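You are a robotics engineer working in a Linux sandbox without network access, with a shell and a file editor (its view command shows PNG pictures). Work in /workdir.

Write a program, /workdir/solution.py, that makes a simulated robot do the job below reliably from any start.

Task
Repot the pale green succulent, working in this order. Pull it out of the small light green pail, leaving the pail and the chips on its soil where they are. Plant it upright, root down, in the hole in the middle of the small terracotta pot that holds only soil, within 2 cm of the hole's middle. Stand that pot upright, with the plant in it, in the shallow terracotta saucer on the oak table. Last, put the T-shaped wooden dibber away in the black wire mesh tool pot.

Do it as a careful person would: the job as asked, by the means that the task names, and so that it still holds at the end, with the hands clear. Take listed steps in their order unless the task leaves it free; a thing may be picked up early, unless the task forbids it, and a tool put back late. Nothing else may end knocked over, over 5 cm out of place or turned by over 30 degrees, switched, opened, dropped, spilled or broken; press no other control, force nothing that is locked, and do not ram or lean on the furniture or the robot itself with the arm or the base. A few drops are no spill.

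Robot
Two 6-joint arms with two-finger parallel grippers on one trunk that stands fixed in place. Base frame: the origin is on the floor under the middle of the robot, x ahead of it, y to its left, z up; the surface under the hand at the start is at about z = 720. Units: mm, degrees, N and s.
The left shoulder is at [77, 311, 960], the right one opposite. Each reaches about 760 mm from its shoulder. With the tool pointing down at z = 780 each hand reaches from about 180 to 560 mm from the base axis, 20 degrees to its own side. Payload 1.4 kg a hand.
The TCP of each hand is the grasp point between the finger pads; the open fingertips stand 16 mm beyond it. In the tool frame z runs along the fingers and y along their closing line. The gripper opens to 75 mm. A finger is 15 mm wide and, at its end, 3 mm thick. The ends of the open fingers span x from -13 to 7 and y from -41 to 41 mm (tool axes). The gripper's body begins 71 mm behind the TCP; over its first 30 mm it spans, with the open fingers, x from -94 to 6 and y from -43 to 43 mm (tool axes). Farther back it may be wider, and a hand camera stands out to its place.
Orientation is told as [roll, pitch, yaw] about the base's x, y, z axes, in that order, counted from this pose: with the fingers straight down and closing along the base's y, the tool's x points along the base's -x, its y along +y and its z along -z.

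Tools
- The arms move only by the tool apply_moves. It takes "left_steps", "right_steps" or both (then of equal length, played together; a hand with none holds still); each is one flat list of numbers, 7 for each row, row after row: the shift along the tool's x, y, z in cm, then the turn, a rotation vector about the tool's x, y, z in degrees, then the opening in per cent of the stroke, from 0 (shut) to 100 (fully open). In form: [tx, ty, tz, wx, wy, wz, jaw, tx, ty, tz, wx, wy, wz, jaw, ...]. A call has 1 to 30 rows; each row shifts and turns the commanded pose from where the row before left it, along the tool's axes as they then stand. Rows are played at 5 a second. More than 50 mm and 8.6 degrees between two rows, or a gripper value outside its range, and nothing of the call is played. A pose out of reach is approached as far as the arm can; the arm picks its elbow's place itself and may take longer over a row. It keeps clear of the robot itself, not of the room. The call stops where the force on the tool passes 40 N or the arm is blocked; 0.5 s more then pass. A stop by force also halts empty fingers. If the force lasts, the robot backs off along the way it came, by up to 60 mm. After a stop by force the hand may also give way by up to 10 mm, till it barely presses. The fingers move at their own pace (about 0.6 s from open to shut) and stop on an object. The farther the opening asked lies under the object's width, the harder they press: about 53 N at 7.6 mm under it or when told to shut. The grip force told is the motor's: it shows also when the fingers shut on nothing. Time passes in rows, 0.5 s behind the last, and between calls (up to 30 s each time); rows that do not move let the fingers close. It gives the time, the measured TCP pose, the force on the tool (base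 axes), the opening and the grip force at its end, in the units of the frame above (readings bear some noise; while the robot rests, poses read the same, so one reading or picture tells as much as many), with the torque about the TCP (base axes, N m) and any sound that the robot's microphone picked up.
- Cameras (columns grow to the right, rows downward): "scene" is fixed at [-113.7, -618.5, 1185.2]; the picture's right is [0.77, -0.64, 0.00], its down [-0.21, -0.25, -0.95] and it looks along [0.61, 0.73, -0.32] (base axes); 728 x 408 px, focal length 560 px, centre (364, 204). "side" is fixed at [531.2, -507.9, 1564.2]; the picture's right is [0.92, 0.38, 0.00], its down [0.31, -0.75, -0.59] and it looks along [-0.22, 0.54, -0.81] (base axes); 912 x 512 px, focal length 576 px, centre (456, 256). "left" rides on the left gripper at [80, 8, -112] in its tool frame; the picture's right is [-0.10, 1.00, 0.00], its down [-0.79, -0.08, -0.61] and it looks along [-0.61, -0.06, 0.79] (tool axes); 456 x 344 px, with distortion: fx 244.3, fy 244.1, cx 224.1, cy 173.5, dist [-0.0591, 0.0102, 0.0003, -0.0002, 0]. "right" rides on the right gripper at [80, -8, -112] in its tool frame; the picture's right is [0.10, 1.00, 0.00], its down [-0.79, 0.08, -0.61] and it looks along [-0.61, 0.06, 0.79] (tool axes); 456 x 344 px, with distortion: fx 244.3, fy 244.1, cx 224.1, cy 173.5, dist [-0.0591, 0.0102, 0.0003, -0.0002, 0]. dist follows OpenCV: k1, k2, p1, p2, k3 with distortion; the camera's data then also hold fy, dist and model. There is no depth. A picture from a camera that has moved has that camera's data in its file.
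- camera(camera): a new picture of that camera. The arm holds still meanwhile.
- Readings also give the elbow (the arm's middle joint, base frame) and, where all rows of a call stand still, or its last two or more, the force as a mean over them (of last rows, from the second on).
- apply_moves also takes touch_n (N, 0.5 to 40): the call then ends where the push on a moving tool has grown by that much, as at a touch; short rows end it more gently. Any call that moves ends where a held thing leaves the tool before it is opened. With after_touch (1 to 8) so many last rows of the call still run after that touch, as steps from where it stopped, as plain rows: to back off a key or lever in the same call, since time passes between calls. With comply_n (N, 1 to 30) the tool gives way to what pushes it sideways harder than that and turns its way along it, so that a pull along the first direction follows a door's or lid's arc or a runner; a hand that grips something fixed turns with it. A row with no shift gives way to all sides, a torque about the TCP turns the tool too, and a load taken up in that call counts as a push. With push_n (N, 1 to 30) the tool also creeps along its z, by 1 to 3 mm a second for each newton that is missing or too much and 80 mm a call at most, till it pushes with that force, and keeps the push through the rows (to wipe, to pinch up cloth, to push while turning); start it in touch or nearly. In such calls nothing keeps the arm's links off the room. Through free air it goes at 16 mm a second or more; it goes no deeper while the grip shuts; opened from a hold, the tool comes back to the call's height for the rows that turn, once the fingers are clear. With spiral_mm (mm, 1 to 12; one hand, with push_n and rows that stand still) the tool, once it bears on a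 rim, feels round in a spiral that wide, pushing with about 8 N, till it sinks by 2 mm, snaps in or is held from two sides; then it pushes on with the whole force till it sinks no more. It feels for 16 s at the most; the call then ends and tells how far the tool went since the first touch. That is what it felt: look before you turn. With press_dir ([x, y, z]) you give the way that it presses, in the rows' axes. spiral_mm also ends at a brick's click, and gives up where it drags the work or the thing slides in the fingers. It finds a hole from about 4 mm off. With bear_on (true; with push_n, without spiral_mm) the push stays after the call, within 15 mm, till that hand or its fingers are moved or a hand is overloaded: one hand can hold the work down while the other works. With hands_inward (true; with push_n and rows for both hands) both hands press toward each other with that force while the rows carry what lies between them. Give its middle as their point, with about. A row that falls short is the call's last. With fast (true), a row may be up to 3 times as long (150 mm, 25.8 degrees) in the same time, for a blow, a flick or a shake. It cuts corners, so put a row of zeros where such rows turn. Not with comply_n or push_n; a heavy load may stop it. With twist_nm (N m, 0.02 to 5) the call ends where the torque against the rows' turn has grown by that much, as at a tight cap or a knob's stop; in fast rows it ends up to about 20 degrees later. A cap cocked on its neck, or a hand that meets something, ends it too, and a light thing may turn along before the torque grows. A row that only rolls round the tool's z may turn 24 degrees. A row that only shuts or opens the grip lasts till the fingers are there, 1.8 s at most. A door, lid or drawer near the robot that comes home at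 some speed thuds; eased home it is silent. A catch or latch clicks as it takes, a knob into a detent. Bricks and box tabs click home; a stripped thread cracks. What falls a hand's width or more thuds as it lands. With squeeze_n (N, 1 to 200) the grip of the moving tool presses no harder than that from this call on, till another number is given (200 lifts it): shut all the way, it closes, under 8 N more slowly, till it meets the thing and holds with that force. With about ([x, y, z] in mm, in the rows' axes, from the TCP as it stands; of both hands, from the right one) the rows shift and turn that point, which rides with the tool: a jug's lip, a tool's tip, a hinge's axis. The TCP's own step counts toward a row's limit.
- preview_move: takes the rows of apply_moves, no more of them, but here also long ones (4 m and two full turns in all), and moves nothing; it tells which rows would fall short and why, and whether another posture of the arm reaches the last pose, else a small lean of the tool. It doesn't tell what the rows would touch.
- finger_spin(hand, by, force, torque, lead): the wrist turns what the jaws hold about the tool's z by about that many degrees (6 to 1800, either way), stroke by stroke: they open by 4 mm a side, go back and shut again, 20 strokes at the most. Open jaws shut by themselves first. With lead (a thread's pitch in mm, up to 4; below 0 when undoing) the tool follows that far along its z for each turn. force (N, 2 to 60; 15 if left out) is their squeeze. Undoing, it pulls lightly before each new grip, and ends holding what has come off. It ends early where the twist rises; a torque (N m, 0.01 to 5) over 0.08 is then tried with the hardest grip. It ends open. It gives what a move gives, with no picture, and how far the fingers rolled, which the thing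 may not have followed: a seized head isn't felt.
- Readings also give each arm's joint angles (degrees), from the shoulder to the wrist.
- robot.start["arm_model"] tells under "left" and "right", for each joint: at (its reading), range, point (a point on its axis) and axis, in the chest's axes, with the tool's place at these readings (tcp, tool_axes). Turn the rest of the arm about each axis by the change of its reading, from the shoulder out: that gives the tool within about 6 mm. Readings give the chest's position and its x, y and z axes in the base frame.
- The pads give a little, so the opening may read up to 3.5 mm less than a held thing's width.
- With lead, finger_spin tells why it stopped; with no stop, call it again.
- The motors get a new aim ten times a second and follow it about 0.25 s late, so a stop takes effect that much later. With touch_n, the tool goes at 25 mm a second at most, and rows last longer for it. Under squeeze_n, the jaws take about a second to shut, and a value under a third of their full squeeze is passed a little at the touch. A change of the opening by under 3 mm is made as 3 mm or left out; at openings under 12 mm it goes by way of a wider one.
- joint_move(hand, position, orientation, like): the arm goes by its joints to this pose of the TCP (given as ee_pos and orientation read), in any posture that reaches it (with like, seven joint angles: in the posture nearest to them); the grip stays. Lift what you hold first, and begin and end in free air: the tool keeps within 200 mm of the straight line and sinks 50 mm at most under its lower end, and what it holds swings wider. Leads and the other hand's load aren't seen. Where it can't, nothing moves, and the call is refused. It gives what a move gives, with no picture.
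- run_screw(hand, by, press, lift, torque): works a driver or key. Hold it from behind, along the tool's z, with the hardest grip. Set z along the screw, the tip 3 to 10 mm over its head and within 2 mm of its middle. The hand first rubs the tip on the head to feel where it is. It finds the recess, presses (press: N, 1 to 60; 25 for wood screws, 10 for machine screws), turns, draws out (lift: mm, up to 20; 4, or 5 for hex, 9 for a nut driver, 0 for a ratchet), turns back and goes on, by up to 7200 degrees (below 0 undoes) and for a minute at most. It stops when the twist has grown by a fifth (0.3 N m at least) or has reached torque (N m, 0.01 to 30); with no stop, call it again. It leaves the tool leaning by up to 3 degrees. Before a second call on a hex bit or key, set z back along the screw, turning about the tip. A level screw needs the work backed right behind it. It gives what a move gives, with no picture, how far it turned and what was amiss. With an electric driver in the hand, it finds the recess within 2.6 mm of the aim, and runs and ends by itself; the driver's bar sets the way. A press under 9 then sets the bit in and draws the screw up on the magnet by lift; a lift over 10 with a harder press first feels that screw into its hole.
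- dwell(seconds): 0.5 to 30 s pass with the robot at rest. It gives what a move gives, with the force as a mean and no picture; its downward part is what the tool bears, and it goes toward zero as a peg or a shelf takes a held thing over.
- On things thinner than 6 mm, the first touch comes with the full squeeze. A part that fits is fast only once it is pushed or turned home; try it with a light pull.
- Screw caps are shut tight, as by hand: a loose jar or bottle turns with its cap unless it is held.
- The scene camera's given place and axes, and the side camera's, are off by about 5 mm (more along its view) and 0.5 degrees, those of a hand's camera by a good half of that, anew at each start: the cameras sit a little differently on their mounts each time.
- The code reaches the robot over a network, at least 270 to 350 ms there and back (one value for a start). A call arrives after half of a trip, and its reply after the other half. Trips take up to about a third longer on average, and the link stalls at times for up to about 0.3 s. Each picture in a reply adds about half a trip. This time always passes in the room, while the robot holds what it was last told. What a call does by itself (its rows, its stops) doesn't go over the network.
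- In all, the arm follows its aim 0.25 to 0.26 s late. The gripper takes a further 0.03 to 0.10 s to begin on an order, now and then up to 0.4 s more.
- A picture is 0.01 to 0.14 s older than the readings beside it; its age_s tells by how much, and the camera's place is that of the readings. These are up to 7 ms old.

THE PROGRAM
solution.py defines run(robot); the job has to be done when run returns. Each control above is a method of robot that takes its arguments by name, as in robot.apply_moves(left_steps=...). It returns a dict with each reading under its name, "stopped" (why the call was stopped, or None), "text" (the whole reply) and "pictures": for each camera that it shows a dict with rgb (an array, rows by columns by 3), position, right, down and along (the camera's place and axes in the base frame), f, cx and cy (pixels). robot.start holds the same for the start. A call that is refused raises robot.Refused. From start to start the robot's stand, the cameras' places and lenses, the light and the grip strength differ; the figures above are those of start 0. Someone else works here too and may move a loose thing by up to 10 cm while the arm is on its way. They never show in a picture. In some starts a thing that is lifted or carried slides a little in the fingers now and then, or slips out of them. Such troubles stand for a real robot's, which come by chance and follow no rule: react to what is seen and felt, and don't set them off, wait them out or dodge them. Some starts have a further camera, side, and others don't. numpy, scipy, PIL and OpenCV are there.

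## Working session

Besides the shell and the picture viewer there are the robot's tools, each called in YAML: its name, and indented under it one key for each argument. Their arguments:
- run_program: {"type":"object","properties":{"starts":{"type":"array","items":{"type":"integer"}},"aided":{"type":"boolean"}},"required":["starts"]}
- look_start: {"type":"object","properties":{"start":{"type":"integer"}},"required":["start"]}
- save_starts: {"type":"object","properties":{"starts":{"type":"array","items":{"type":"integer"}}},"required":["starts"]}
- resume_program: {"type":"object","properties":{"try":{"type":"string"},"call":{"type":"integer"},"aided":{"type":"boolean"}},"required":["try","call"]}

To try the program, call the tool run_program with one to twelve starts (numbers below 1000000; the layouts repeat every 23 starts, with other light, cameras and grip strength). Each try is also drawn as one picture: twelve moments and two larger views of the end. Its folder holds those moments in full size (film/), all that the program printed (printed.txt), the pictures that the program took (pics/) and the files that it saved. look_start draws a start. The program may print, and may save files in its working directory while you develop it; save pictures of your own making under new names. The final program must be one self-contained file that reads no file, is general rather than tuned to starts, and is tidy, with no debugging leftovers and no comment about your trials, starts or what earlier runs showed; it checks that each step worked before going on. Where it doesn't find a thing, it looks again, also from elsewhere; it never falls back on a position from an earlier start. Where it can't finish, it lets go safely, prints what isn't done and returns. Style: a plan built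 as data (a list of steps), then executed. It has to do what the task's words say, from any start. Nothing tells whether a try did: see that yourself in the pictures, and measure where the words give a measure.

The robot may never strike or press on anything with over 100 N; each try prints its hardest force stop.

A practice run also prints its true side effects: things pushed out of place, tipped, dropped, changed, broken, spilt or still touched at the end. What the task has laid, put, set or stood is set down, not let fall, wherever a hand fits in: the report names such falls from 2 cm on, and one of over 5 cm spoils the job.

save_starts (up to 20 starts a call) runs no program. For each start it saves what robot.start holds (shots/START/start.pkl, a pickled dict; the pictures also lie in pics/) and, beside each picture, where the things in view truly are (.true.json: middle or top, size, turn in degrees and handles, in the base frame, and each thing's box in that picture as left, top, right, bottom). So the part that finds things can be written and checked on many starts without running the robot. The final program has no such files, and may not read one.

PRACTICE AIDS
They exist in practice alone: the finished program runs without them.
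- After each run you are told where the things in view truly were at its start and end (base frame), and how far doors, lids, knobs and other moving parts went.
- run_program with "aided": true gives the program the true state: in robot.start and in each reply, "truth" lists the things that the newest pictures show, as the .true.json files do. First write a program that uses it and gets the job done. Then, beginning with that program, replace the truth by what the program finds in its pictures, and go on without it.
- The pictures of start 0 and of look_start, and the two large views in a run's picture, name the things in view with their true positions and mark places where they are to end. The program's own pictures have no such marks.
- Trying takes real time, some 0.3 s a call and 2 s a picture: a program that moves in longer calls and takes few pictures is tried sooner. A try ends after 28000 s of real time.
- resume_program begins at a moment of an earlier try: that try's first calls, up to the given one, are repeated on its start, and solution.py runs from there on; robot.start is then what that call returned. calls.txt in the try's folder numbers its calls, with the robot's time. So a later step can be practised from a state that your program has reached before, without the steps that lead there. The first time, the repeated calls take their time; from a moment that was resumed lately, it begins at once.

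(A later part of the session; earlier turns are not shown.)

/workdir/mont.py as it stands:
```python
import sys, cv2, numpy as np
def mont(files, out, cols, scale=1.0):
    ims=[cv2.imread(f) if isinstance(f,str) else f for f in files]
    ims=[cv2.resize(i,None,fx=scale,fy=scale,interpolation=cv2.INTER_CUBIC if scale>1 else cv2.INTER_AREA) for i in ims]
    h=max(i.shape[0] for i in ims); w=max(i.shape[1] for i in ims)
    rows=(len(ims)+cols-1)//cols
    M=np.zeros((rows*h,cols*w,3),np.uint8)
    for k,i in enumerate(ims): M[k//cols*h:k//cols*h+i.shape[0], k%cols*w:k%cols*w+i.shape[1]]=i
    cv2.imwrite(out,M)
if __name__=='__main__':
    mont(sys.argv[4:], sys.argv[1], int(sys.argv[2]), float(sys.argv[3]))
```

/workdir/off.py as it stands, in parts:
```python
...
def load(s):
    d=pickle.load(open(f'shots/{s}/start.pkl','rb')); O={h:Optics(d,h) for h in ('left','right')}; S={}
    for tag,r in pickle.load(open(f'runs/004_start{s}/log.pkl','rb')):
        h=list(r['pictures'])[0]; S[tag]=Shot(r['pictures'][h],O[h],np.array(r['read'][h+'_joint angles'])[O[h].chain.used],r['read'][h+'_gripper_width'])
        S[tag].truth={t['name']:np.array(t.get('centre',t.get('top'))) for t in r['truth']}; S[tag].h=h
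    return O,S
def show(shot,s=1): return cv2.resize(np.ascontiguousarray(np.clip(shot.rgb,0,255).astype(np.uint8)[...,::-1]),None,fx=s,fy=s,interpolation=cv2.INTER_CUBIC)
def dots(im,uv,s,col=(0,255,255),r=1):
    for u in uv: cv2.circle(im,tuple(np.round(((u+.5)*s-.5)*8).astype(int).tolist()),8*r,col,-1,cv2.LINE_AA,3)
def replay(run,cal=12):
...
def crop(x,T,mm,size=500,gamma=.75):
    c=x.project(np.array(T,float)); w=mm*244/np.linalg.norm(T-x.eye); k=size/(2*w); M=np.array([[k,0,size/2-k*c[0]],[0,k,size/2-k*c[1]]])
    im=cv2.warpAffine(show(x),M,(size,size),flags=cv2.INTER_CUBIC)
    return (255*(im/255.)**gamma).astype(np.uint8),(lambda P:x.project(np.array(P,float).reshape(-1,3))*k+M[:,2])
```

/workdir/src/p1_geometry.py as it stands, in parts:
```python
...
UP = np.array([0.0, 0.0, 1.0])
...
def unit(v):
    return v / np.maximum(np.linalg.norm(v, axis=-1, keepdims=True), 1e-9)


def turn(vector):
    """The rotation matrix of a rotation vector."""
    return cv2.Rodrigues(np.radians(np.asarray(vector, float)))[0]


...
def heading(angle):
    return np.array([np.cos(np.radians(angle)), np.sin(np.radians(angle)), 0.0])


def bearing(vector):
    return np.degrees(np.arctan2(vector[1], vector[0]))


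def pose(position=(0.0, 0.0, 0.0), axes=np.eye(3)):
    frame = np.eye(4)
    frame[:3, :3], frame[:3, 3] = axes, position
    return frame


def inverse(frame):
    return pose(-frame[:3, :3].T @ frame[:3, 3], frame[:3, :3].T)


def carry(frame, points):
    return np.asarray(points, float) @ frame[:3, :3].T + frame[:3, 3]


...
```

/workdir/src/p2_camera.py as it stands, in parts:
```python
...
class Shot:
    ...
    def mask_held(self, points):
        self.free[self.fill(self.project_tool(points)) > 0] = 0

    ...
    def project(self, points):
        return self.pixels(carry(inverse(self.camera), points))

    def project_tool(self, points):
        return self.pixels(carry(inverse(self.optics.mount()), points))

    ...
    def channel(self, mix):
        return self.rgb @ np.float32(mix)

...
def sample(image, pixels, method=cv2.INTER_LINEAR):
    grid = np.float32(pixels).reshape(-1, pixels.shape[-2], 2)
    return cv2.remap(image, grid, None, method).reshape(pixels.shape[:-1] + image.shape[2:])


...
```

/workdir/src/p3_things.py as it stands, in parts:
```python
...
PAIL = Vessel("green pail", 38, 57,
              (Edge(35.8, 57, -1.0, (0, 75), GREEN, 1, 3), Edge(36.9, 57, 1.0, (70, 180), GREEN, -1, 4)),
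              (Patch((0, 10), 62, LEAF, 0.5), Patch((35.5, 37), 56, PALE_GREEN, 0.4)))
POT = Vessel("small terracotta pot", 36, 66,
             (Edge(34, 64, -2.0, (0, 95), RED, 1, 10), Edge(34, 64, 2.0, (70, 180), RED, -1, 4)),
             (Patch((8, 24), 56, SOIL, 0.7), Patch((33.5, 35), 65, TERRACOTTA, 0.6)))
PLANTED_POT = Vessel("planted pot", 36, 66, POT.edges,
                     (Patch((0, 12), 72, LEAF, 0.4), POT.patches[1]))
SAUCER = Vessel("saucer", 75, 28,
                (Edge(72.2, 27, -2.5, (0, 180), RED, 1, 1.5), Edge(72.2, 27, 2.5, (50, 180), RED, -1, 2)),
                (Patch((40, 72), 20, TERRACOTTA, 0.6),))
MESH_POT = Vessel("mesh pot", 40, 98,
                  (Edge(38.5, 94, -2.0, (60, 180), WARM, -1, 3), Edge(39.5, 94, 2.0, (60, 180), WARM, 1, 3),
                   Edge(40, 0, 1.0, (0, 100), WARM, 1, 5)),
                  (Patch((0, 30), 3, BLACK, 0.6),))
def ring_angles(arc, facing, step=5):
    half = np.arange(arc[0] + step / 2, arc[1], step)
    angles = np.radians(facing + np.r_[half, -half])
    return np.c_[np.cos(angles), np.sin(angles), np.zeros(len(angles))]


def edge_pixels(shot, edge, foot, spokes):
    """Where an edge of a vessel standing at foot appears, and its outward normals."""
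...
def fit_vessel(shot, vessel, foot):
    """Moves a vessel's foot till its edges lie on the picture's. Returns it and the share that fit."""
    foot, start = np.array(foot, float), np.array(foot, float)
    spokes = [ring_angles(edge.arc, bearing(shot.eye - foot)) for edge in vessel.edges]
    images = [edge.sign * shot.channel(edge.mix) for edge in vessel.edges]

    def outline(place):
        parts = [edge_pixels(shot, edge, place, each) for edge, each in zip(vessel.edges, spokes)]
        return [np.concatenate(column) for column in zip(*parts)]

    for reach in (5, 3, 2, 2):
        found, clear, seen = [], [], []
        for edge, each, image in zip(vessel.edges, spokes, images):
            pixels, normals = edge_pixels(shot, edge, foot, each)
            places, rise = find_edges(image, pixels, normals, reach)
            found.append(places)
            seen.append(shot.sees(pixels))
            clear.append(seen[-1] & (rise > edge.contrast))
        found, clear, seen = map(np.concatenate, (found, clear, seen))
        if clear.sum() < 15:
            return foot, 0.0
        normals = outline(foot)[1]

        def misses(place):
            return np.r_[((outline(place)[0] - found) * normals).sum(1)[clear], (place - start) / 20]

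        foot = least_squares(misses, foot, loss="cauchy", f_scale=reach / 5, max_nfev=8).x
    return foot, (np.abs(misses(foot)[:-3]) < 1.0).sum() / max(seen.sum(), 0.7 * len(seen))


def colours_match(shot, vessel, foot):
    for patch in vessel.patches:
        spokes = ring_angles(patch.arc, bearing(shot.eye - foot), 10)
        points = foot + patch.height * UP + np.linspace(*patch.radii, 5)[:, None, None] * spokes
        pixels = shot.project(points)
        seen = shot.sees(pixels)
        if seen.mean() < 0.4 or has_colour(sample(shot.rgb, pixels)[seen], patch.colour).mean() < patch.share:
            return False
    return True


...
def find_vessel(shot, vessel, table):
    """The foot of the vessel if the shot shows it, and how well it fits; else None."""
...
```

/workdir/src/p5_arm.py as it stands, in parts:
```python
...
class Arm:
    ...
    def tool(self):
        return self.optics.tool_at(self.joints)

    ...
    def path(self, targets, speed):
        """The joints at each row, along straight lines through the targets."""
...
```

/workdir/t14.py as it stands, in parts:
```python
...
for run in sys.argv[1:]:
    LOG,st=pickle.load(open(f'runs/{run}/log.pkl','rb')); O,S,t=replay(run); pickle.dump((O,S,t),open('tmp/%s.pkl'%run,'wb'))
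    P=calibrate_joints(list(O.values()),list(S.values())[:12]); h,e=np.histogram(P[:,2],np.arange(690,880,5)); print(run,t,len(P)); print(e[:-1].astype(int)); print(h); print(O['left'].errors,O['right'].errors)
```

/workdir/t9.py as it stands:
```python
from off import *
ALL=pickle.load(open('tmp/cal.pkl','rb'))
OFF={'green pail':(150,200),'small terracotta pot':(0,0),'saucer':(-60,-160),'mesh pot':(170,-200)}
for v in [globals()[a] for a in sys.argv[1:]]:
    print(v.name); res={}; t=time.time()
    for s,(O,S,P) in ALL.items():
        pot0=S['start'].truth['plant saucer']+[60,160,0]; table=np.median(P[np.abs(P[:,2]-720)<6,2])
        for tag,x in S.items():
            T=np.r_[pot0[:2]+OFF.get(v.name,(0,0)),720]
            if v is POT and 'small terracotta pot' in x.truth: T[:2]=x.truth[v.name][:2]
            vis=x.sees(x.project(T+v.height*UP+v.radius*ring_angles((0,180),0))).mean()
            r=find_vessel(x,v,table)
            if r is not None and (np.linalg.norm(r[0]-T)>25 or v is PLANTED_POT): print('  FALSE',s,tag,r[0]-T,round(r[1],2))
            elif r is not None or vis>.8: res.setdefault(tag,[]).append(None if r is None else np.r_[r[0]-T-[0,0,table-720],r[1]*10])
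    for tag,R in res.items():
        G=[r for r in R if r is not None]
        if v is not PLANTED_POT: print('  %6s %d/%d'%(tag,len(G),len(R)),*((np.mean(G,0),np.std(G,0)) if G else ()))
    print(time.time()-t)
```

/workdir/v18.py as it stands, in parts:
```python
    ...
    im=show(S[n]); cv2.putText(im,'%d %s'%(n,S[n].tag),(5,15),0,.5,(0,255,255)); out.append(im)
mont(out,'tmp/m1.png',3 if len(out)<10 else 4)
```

```bash
cd /workdir; cat runs/016_start0/dev.txt | cut -c1-700; grep -E "^(move|glide)" runs/016_start3/dev.txt
```

```text
clock: 5.5
left_ee_pos: [392.8, 26.4, 972.0]
left_orientation: [-0.2, -14.0, -39.3]
left_contact_force: [-4.9, 4.0, -2.4]
left_moment: [-0.09, -0.03, 0.07]
left_gripper_width: 74.9
left_finger_force: 0.1
left_joint angles: [39.4, 33.5, 0.0, 62.1, 70.4, 89.8, 0.1]
left_elbow: [187.9, 195.0, 1179.8]
left hand out of reach, approached as far as the arm can: row 18 (row 18: the arm would meet the other arm; short by 28.0 mm and 2.0 degrees)
right_ee_pos: [259.6, -86.8, 1009.7]
right_orientation: [0.1, -0.3, 0.1]
right_contact_force: [0.4, -0.4, -0.1]
right_moment: [-0.01, 0.01, -0.05]
right_gripper_width: 74.9
right_finger_force: 0.2
right_joint angles: [41.3, 11.4, 0.0, 85.2, 83.1, 90.1, 41.2]
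right_elbow: [114.1, -251.9, 1219.1]
left joints allow a turn about the tool's z of: [0.0, -120.0]
chest position: [0.1, -0.1, 960.0]
chest axes: [[1.0, 0.0, 0.0], [0.0, 1.0, 0.0], [0.0, 0.0, 1.0]] [  2.3   5.5  10.8 -16.4   0.5  -0.4]
move [-0.2 -0.3 -0. ] [-0.   0.5  0.1] [-3  9  3 -5  0  3]
move [ 0.1  0.1 -0.2] [0.2 0.4 0.6] [-1  5  9 -9 -1 -3]
move [-0.7 -0.1  0.1] [-1.1  0.5 -1.2] [-1  5  3 -4 -1 -5]
move [0.6 0.3 0.1] [-0.3 -1.3 -1.4] [ 0  5  3 -3  4 -7]
move [ 0.9 -0.2  2.2] [ 0.4 -0.6 -0.3] [-2  5  7 -5  1 -7]
move [-0.1 -0.2  0.8] [ 0.1 -0.  -0.6] [-3  4 10 -8  3 -9]
ramp [-0.8 -2.3 -1.8] [-1.   1.2 -0.4] [-1 10 -2 -2  3  0]
ramp [-0.3 -0.8 -1. ] [0.8 0.8 0.7] [-2  6  7 -5  3 -5]
ramp [ 0.7 -1.1  1.6] [-0.  -0.2 -0.6] [ 1  4  7 -6  3 -5]
ramp [ 1.2 -0.4  1.5] [ 0.4 -0.1  0.3] [-1  7  5 -2 -1 -7]
ramp [0.1 0.2 1.8] [-0.4 -0.9  0.3] [-2  7  6 -6 -1 -8]
ramp [-0.4 -0.6 -1.1] [-1.3 -2.5 -1.2] [-1  8  1 -3 -1 -9]
relax [ 2.1 -1.3  1.6] [1.7 0.8 2.6] [ 0  0  9 -9  1 -1]
relax [ 0.1  0.5 -0.8] [-0.2 -0.2  0.3] [ 0  7  4 -3  1  0]
relax [-0.8 -0.3 -1.2] [ 0.5 -0.8  0.5] [-1  3 10 -9  0 -6]
relax [-0.3 -1.8  0.5] [-0.4  0.2  0.8] [-2  6  7 -7  2 -7]
relax [ 0.6 -0.7  0.4] [-0.4 -1.1 -1.9] [ -1   4   7  -6   0 -13]
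relax [ 1.8 -0.5  0.1] [ 0.  -0.5 -0. ] [-1 -1  8 -8  2 -9]
glide [0.3 0.1 0.8] [-0.8 -0.3 -1.8] [ 1  6  3 -4  3  2]
glide [0.1 0.3 0.1] [-0.1 -0.   0.7] [ 1  6  6 -6  2 -3]
glide [-0.3  0.4  0.6] [ 0.5 -0.   0.5] [ 0  2  9 -6  2 -5]
glide [-0.3  0.3  0.9] [ 0.2 -0.4  0. ] [ 1  5  6 -4  2 -7]
glide [-0.5  0.4  0. ] [ 0.5 -0.5  0.4] [ -1   7   6  -5   0 -11]
glide [-0.4 -0.3  0.2] [-1.5  0.1 -3.3] [-2  4  2 -2  3 -9]
move [-1.   1.3 -1.4] [-0.5 -0.2 -0.1] [ 1  5  6 -7  2 -2]
move [ 1.4 -0.7  0.5] [0.2 1.  0.3] [-1  1  6 -3 -3 -1]
move [-1.7  0.6  0.1] [-0.5 -0.3 -0.5] [ 3  6  3 -3  0 -3]
move [-0.9  0.4 -2.2] [-1.2 -1.3  0.4] [ 3 11 -3 -1  1 -3]
move [-1.   1.4 -0.7] [-0.4 -1.  -0.4] [ 1 12 -5  1 -3 -4]
move [-0.3 -0.2 -0.8] [ 1.2 -0.2  0.4] [-2  5  6 -3 -1 -5]
glide [-1.3 -0.3 -0.2] [ 0.1 -0.1 -1.6] [-1  1  6 -3  0 -2]
glide [1.6 0.4 2.1] [-0.2 -0.2 -0.3] [ 2  8 -2  1 -3  0]
glide [-0.2  0.2  0.6] [-0.5  0.  -1.2] [ 0  7  2 -2 -2 -3]
glide [-0.4  0.1 -1.3] [-1.  -0.6 -1.3] [ 0 10 -6  5 -4 -5]
glide [-1.1 -0.7 -2. ] [-1.4  0.2 -0.2] [ 0  8  1 -2 -1 -1]
glide [-0.3 -0.2  0.5] [-1.1  0.1 -2.1] [ 1  8 -3  3  2 -4]
```

```bash
cd /workdir
cat > v19.py <<'E'
from off import *
import os
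out=[]
for run,ns in (('013_start0',(38,46,55,90)),('013_start3',(43,51,71,91)),('012_start5',(38,))):
    f='tmp/%s.pkl'%run
    if not os.path.exists(f): pickle.dump(replay(run),open(f,'wb'))
    O,S,t=pickle.load(open(f,'rb'))
    for n in ns:
        x=S[n]; im,pr=crop(x,carry(x.tool,[10,0,35.]),24,380); cv2.putText(im,'%s %d'%(run,n),(5,15),0,.5,(0,255,255)); out.append(im)
O,S,t=pickle.load(open('tmp/013_start3.pkl','rb'))
for n in (29,31,35): out.append(cv2.resize(show(S[n]),(380,287)))
mont(out,'tmp/m1.png',4)
E
rm -f tmp/m1.png; python v19.py
```

```text
(no output)
```

View /workdir/tmp/m1.png

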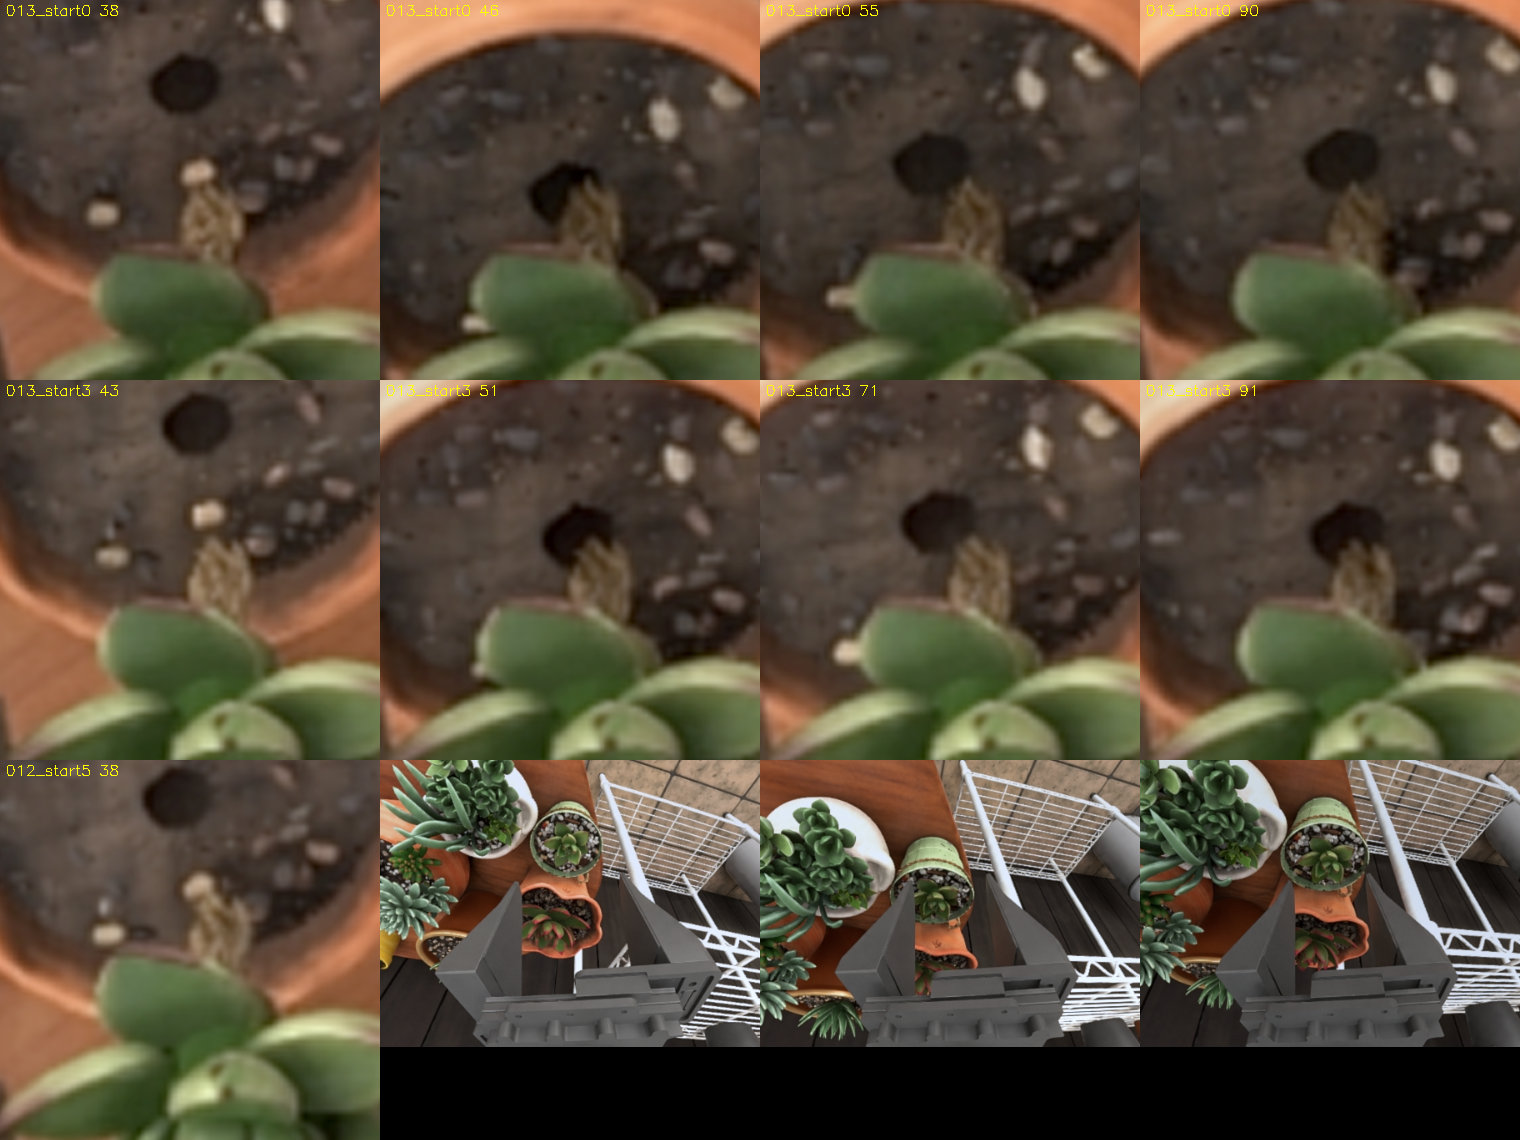

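```bash
cd /workdir; cat > t16.py <<'E'
from off import *
O,S,t=pickle.load(open('tmp/013_start3.pkl','rb'))
LOG,st=pickle.load(open('runs/013_start3/log.pkl','rb'))
for n in (29,31,35):
    x=S[n]; print(n,x.tool[:3,3],np.degrees(np.arccos(-x.tool[2,2])).round(1),bearing(-x.tool[:3,0]).round(1),x.joints,x.project([543,199,t+57]),LOG[n-1][4]['pictures']['left'].get('age_s'))
for n in (28,30,34): print(n,LOG[n-1][4]['left_joint angles'],LOG[n-1][4]['clock'],len(LOG[n-1][3]['left_steps'])//7)
print(np.array(LOG[29][3]['left_steps']).reshape(-1,7))
E
python t16.py
```

```text
29 [536.9 201.5 864.1] 5.6 18.9 [  8.9  67.3  25.9  83.2  89.7  27.5] [224.5 102.6] 0.048
31 [537.0 197.5 826.8] 15.4 17.3 [ 11.8  53.2  61.3  53.9  97.2  28.0] [223.9 116.2] 0.051
35 [537.6 198.2 821.9] 14.6 17.0 [ 11.7  54.6  59.8  54.8  97.0  27.7] [223.1 120.7] 0.055
28 [8.8, 66.6, 0.0, 26.9, 82.7, 89.6, 27.6] 53.3 19
30 [11.8, 53.1, 0.0, 60.9, 53.3, 97.2, 28.0] 55.4 3
34 [11.7, 54.6, 0.0, 59.7, 54.8, 97.0, 27.7] 63.1 12
[[  0.1  -0.3   1.3  -1.3  -6.1   1.1  73.3]
 [  0.3  -0.2   2.3  -1.4  -5.0   1.1  73.3]
 [  0.0   0.0   0.0  -0.0  -0.0   0.0  73.3]]
```

```bash
cd /workdir; cat > v20.py <<'E'
from off import *
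O,S,t=pickle.load(open('tmp/013_start3.pkl','rb')); out=[]
for n in (31,35):
    x=S[n]; im=show(x,1.6); dots(im,x.project(np.array([543,199,t+57])+37*ring_angles((0,180),0)),1.6); out.append(im); print(x.T['green pail']['box'],x.T['green pail']['centre'])
mont(out,'tmp/m1.png',2)
E
rm -f tmp/m1.png; python v20.py
```

```text
Traceback (most recent call last):
  File "/workdir/v20.py", line 4, in <module>
    x=S[n]; im=show(x,1.6); dots(im,x.project(np.array([543,199,t+57])+37*ring_angles((0,180),0)),1.6); out.append(im); print(x.T['green pail']['box'],x.T['green pail']['centre'])
                                                                                                                              ~~~~~~~~~~~~~~~~~^^^^^^^
KeyError: 'box'
```

View /workdir/tmp/m1.png

```text
The path /workdir/tmp/m1.png does not exist. Please provide a valid path.
```

```bash
cd /workdir; sed -i "s/print(x.T\['green pail'\]\['box'\],x.T\['green pail'\]\['centre'\])/print(x.T['green pail'])/" v20.py; python v20.py
```

```text
{'name': 'green pail', 'centre': [550.0, 200.0, 752.0], 'size': [76.0, 76.0, 64.0], 'yaw': -90.0, 'tilt': 0, 'foot_top_z': [720.0, 784.0]}
{'name': 'green pail', 'centre': [550.0, 200.0, 752.0], 'size': [76.0, 76.0, 64.0], 'yaw': -90.0, 'tilt': 0, 'foot_top_z': [720.0, 784.0]}
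```

View /workdir/tmp/m1.png

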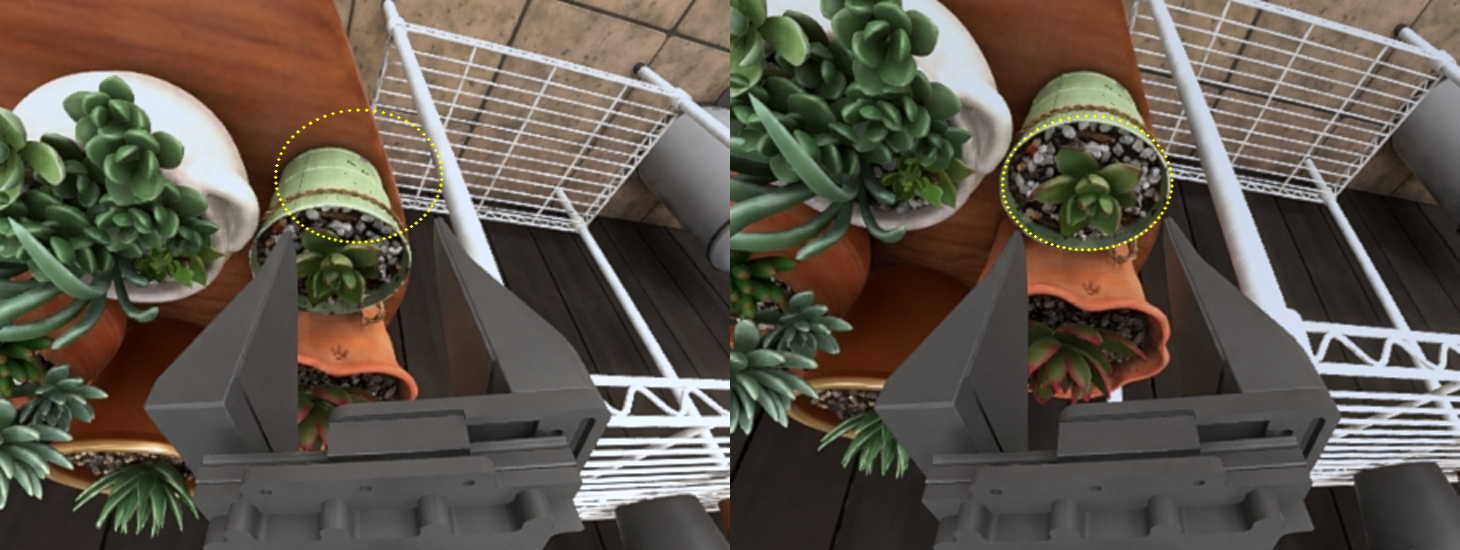

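```bash
cd /workdir; cat > t17.py <<'E'
from off import *
YELLOW=(.5,.5,-1)
def sight_root(shots,load_pose):
    steps=np.arange(-16,16.1,.5); ahead,across=np.meshgrid(steps,steps,indexing='ij')
    pts=carry(load_pose,np.dstack([ahead,across,0*ahead]))
    image=np.min([sample(s.channel(YELLOW),s.project_tool(pts)) for s in shots],axis=0)
    a,b=ahead[18:43,18:47],across[18:43,18:47]   # -7..5, -7..7
    d=np.hypot(np.minimum(a,0),b)
    kernel=np.float32(np.clip(3.5-d,-1,1))
    sc=cv2.matchTemplate(image,kernel,cv2.TM_CCOEFF_NORMED); i,j=np.unravel_index(sc.argmax(),sc.shape)
    return np.array([steps[i+14],steps[j+14],0]),sc.max(),image
out=[]
for run,ns,hole,g in (('013_start0',(38,46,55,64,70,80,90),(400,0),None),('013_start3',(43,51,61,71,81,91),(399,0),None)):
    O,S,t=pickle.load(open('tmp/%s.pkl'%run,'rb')); x0=S[ns[0]]
    lp=inverse(x0.tool)@pose(x0.tool[:3,3]+[0,0,-43]+3*unit(-x0.tool[:3,0]*[1,1,0]),turn(UP*bearing(-x0.tool[:3,0])))
    for n in ns[1:]:
        x=S[n]; pot=find_vessel(x,POT,t)[0]
        # root height from truth: plant centre z - 25 is the root's bottom
        dz=(x.truth['pale green succulent'][2]-25-720+t)-(x.tool@lp)[2,3]; l2=lp@pose([0,0,dz])
        o,sc,im=sight_root([x0,x],l2); root=carry(x.tool@l2,o)
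        print(run,n,'dz %.1f'%dz,o[:2],'%.2f'%sc,'seen miss',(root-pot)[:2],'true',x.truth['pale green succulent'][:2]-hole-np.array([0,-4]))
        im=cv2.cvtColor(np.uint8(np.clip(im*4,0,255)),8); im=cv2.resize(im,(260,260)); cv2.circle(im,(int((o[1]+16.25)*8),int((o[0]+16.25)*8)),3,(0,0,255),-1); out.append(im)
mont(out,'tmp/m1.png',6)
E
rm -f tmp/m1.png; python t17.py
```

```text
013_start0 46 dz 0.7 [  4.0   3.0] 0.92 seen miss [  1.3   3.8] true [  0.0   4.0]
013_start0 55 dz 0.3 [  4.0   2.5] 0.93 seen miss [  5.2   2.0] true [  5.0   2.0]
013_start0 64 dz 2.1 [  2.5   3.0] 0.93 seen miss [  2.5   5.5] true [  2.0   5.0]
013_start0 70 dz 1.2 [  3.5   3.0] 0.92 seen miss [  0.6   6.1] true [  0.0   6.0]
013_start0 80 dz 0.5 [  5.0   3.5] 0.87 seen miss [ -0.8   2.5] true [ -2.0   3.0]
013_start0 90 dz 2.0 [  4.0   3.0] 0.92 seen miss [  3.1  -1.3] true [  2.0   0.0]Traceback (most recent call last):
  File "/workdir/t17.py", line 17, in <module>
    x=S[n]; pot=find_vessel(x,POT,t)[0]
                ~~~~~~~~~~~~~~~~~~~~^^^
TypeError: 'NoneType' object is not subscriptable
```

View /workdir/tmp/m1.png

```text
The path /workdir/tmp/m1.png does not exist. Please provide a valid path.
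```

```bash
cd /workdir
cat > t18.py <<'E'
from off import *
out=[]
for run,ns,V,exp,box in (('013_start3',(115,117,119,121,123),SAUCER,(333,-159),((-30,30),(-34,34),(-60,10))),('012_start5',(66,),SAUCER,(286,-161),((-30,30),(-34,34),(-60,10))),('012_start5',(85,87,89,91,95),MESH_POT,(522,-196),None)):
    O,S,t=pickle.load(open('tmp/%s.pkl'%run,'rb'))
    for n in ns:
        x=S[n]
        if box: x.mask_held(carry(inverse(x.tool)@pose(x.tool[:3,3],turn(UP*bearing(-x.tool[:3,0]))),list(itertools.product(*box))))
        else: x.mask_held(carry(pose([0,0,12],turn([0,-20,0])),list(itertools.product((0,130),(-8,8),(-6,6)))))
        f,q=fit_vessel(x,V,np.r_[exp,t]); print(n,f,'%.2f'%q,colours_match(x,V,f),find_vessel(x,V,t))
        im=show(x); im[x.free==0]//=2
        for e in V.edges: dots(im,edge_pixels(x,e,f,ring_angles(e.arc,bearing(x.eye-f)))[0],1)
        out.append(im)
mont(out,'tmp/m1.png',4)
E
rm -f tmp/m1.png; python t18.py
```

```text
115 [335.7 -159.1 720.5] 0.56 False None
117 [335.1 -159.0 720.8] 0.47 False None
119 [333.0 -159.0 721.3] 0.00 False None
121 [334.6 -158.2 718.6] 0.81 True (array([332.9, -158.5, 721.3]), np.float64(0.8294930875576038))
123 [336.1 -159.7 719.9] 0.54 False None
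66 [286.8 -161.1 720.9] 0.61 True (array([286.4, -161.3, 721.6]), np.float64(0.587557603686636))
85 [524.9 -194.8 721.0] 0.71 False None
87 [524.2 -194.6 721.2] 0.69 False None
89 [525.7 -194.3 716.0] 0.65 False None
91 [522.9 -195.0 720.5] 0.82 True (array([521.9, -194.9, 721.6]), np.float64(0.8088235294117647))
95 [524.7 -195.7 721.4] 0.76 False None
```

View /workdir/tmp/m1.png

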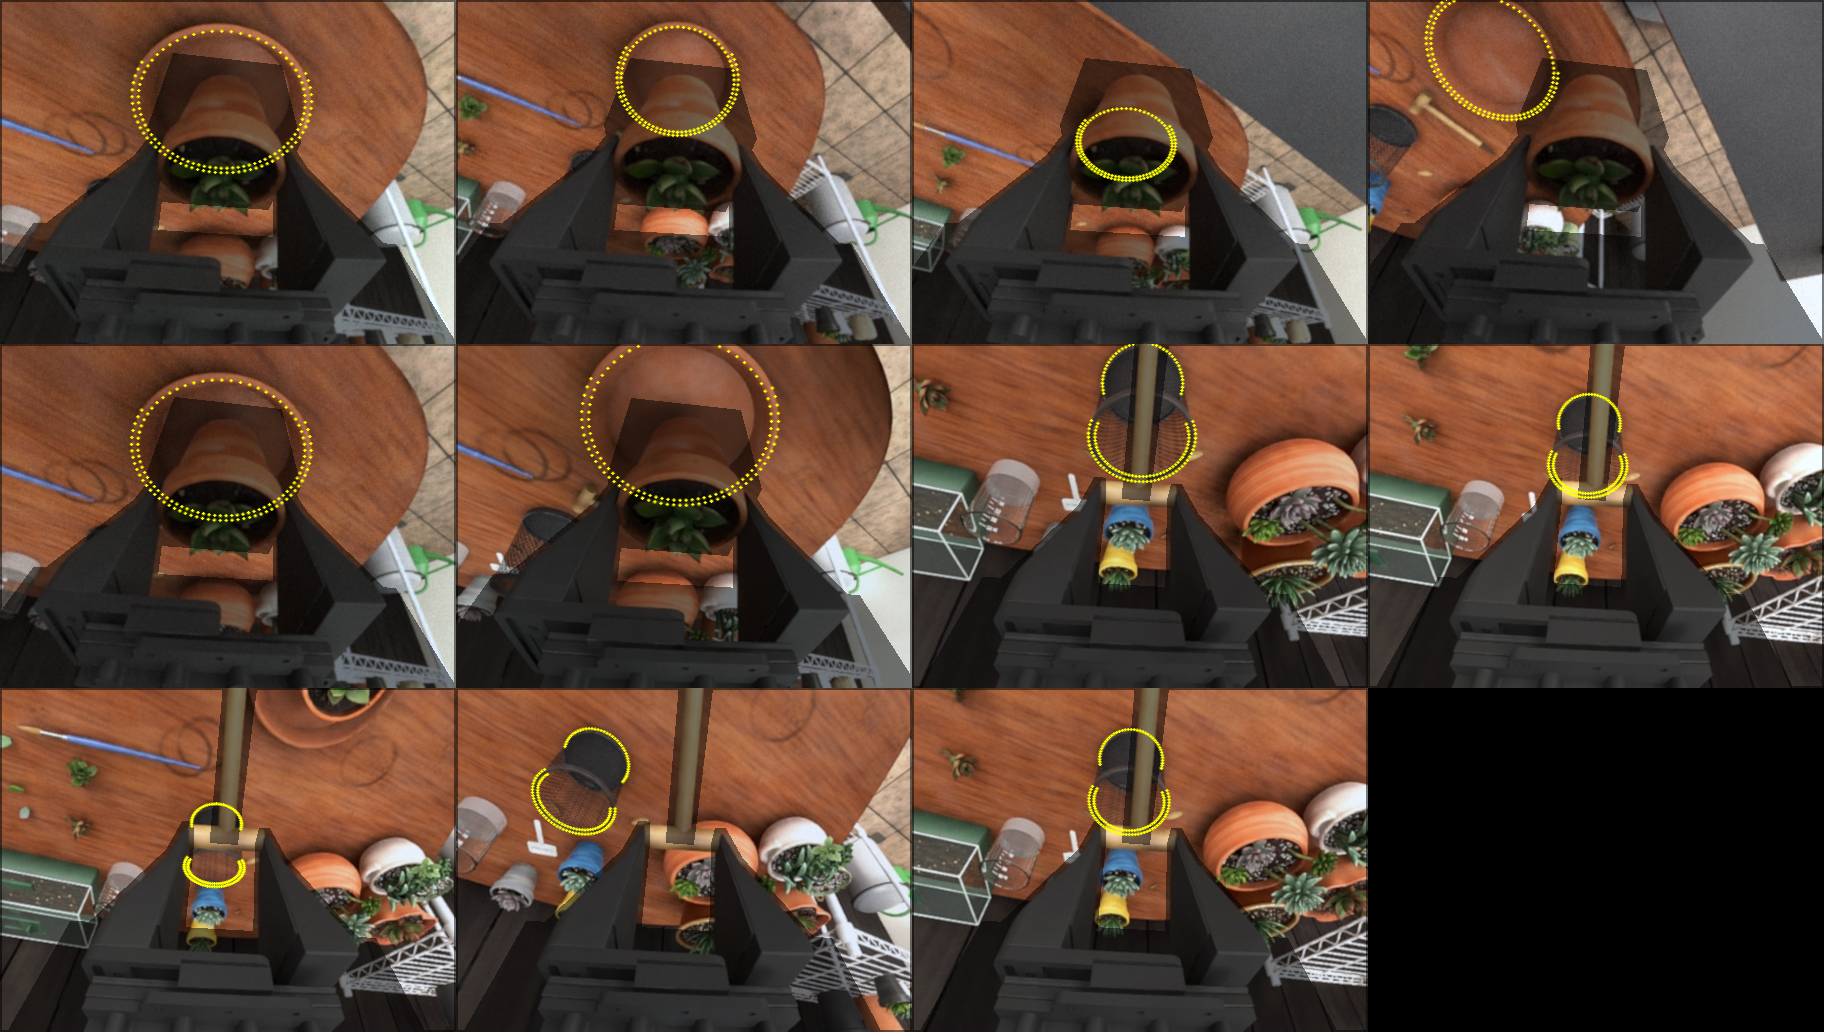

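```bash
cd /workdir; sed -i 's/max(seen.sum(), 0.7 \* len(seen))/max(seen.sum(), 0.5 * len(seen))/; s/if seen.mean() < 0.4 or has_colour/if seen.mean() < 0.15 or has_colour/' src/p3_things.py
cat > t19.py <<'E'
from off import *
rng=np.random.default_rng(0)
for run,ns,V,exp,box in (('013_start3',(115,117,123),SAUCER,(333,-159),((-30,30),(-34,34),(-60,10))),('012_start5',(66,),SAUCER,(286,-161),((-30,30),(-34,34),(-60,10))),('012_start5',(85,87,95),MESH_POT,(522,-196),None),
   ('013_start3',(43,51,61),POT,(394.8,0),((-24,24),(-26,26),(-15,0))),('013_start3',(35,),PAIL,(543,199),()),('013_start3',(101,103,110),PLANTED_POT,(394,2),())):
    O,S,t=pickle.load(open('tmp/%s.pkl'%run,'rb'))
    for n in ns:
        x=S[n]
        if box: x.mask_held(carry(inverse(x.tool)@pose(x.tool[:3,3],turn(UP*bearing(-x.tool[:3,0]))),list(itertools.product(*box))))
        elif box is None: x.mask_held(carry(pose([0,0,12],turn([0,-20,0])),list(itertools.product((0,130),(-8,8),(-6,6)))))
        e=np.r_[exp,t]; f,q=fit_vessel(x,V,e); W=[]; ok=[]
        for k in range(40):
            g,w=fit_vessel(x,V,e+rng.uniform(8,90)*heading(rng.uniform(0,360)))
            if np.linalg.norm(g-f)>4 and abs(g[2]-t)<9 and colours_match(x,V,g): W.append(round(w,2))
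        for k in range(10): ok.append(np.linalg.norm(fit_vessel(x,V,e+4*heading(36*k))[0]-f)<1.5)
        r=find_vessel(x,V,t)
        print(V.name[:8],n,'%.2f'%q,colours_match(x,V,f),'wrong',sorted(W)[-3:],'conv4mm',np.mean(ok),'find',r and round(r[1],2))
E
python t19.py 2>&1 | sed 's/np.float64//g'; python t9.py PAIL POT SAUCER MESH_POT 2>&1 | tail -30 | cut -c1-200
```

```text
saucer 115 0.77 True wrong [(0.32), (0.34), (0.38)] conv4mm 0.8 find 0.81
saucer 117 0.66 True wrong [(0.36), (0.42), (0.42)] conv4mm 1.0 find 0.65
saucer 123 0.76 True wrong [(0.37), (0.37), (0.4)] conv4mm 0.8 find 0.73
saucer 66 0.82 True wrong [(0.25), (0.26), (0.27)] conv4mm 1.0 find 0.8
mesh pot 85 0.71 True wrong [0.0, (0.07), (0.16)] conv4mm 1.0 find 0.71
mesh pot 87 0.71 True wrong [(0.24), (0.56), (0.59)] conv4mm 1.0 find 0.71
mesh pot 95 0.76 True wrong [0.0, (0.05)] conv4mm 1.0 find 0.76
small te 43 0.98 True wrong [0.0, (0.09), (0.67)] conv4mm 1.0 find 1.0
small te 51 0.98 True wrong [0.0, 0.0] conv4mm 1.0 find 0.98
small te 61 0.96 True wrong [0.0, (0.21)] conv4mm 1.0 find 0.96
green pa 35 0.78 True wrong [] conv4mm 0.8 find 0.79
planted  101 0.87 True wrong [(0.1), (0.12)] conv4mm 1.0 find 0.85
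planted  103 0.56 True wrong [0.0] conv4mm 1.0 find 0.56
planted  110 0.47 True wrong [0.0, 0.0, 0.0] conv4mm 0.9 find None
      s6 8/8 [ -7.3  -0.9   0.0   8.9] [  1.0   0.8   0.0   0.2]
    sau1 8/8 [ -4.3  -1.0   0.0   9.0] [  1.1   1.0   0.0   0.5]
    sau2 8/8 [ -3.8  -1.0   0.0   8.3] [  1.0   1.2   0.0   0.7]
    dib2 8/8 [ -3.4  -0.3   0.0   7.7] [  1.2   0.7   0.0   0.4]
      l2 8/8 [ -4.9  -1.3   0.0   7.6] [  0.7   1.9   0.0   0.4]
      l3 8/8 [ -5.7  -2.4   0.0   8.2] [  0.7   0.8   0.0   0.6]
   lpot1 8/8 [ -4.9  -3.2   0.0   8.2] [  1.2   0.8   0.0   1.0]
   lpot2 8/8 [ -4.6  -3.4   0.0   6.9] [  1.1   1.1   0.0   0.5]
   lpot3 8/8 [ -4.4  -3.5   0.0   6.3] [  1.0   1.4   0.0   0.7]
   lpot4 8/8 [ -5.2  -1.8   0.0   7.3] [  0.7   0.7   0.0   0.4]
    dib1 3/3 [ -4.6  -0.4   0.0   6.1] [  0.8   0.6   0.0   0.3]
54.88934636116028
mesh pot
   start 5/5 [ -7.7  -0.5   0.0   7.7] [  1.8   1.6   0.0   0.9]
      s1 8/8 [ -5.6  -1.5   0.0   8.9] [  1.2   0.6   0.0   0.7]
      s2 5/5 [ -5.5   0.9   0.0   8.6] [  0.8   1.1   0.0   0.2]
      s3 8/8 [ -4.8  -1.6   0.0   9.5] [  1.1   0.5   0.0   0.4]
      s4 8/8 [ -3.8   0.9   0.0   9.2] [  0.8   1.1   0.0   0.2]
      s5 3/3 [ -4.7   0.2   0.0   8.4] [  0.3   1.0   0.0   0.7]
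      s6 8/8 [ -5.4  -1.1   0.0   8.7] [  0.9   0.8   0.0   0.9]
    dib1 8/8 [ -3.5  -1.8   0.0   9.4] [  1.2   0.8   0.0   0.3]
    dib2 8/8 [ -0.8  -1.4   0.0   8.5] [  1.2   0.5   0.0   0.4]
   mesh1 8/8 [ -2.1  -0.8   0.0   8.2] [  0.6   0.6   0.0   0.6]
   mesh2 0/7
      l2 8/8 [ -6.7   2.6   0.0   7.3] [  1.6   2.8   0.0   0.6]
   lpot1 8/8 [ -6.3   1.5   0.0   6.6] [  1.4   1.0   0.0   0.8]
   lpot2 3/3 [ -6.8   3.0   0.0   5.6] [  2.4   2.2   0.0   0.1]
    sau1 2/2 [ -3.9  -2.1   0.0   6.8] [  1.4   0.5   0.0   0.1]
      l3 1/1 [ -4.8  -2.0   0.0   6.9] [  0.0   0.0   0.0   0.0]
61.31858468055725
```

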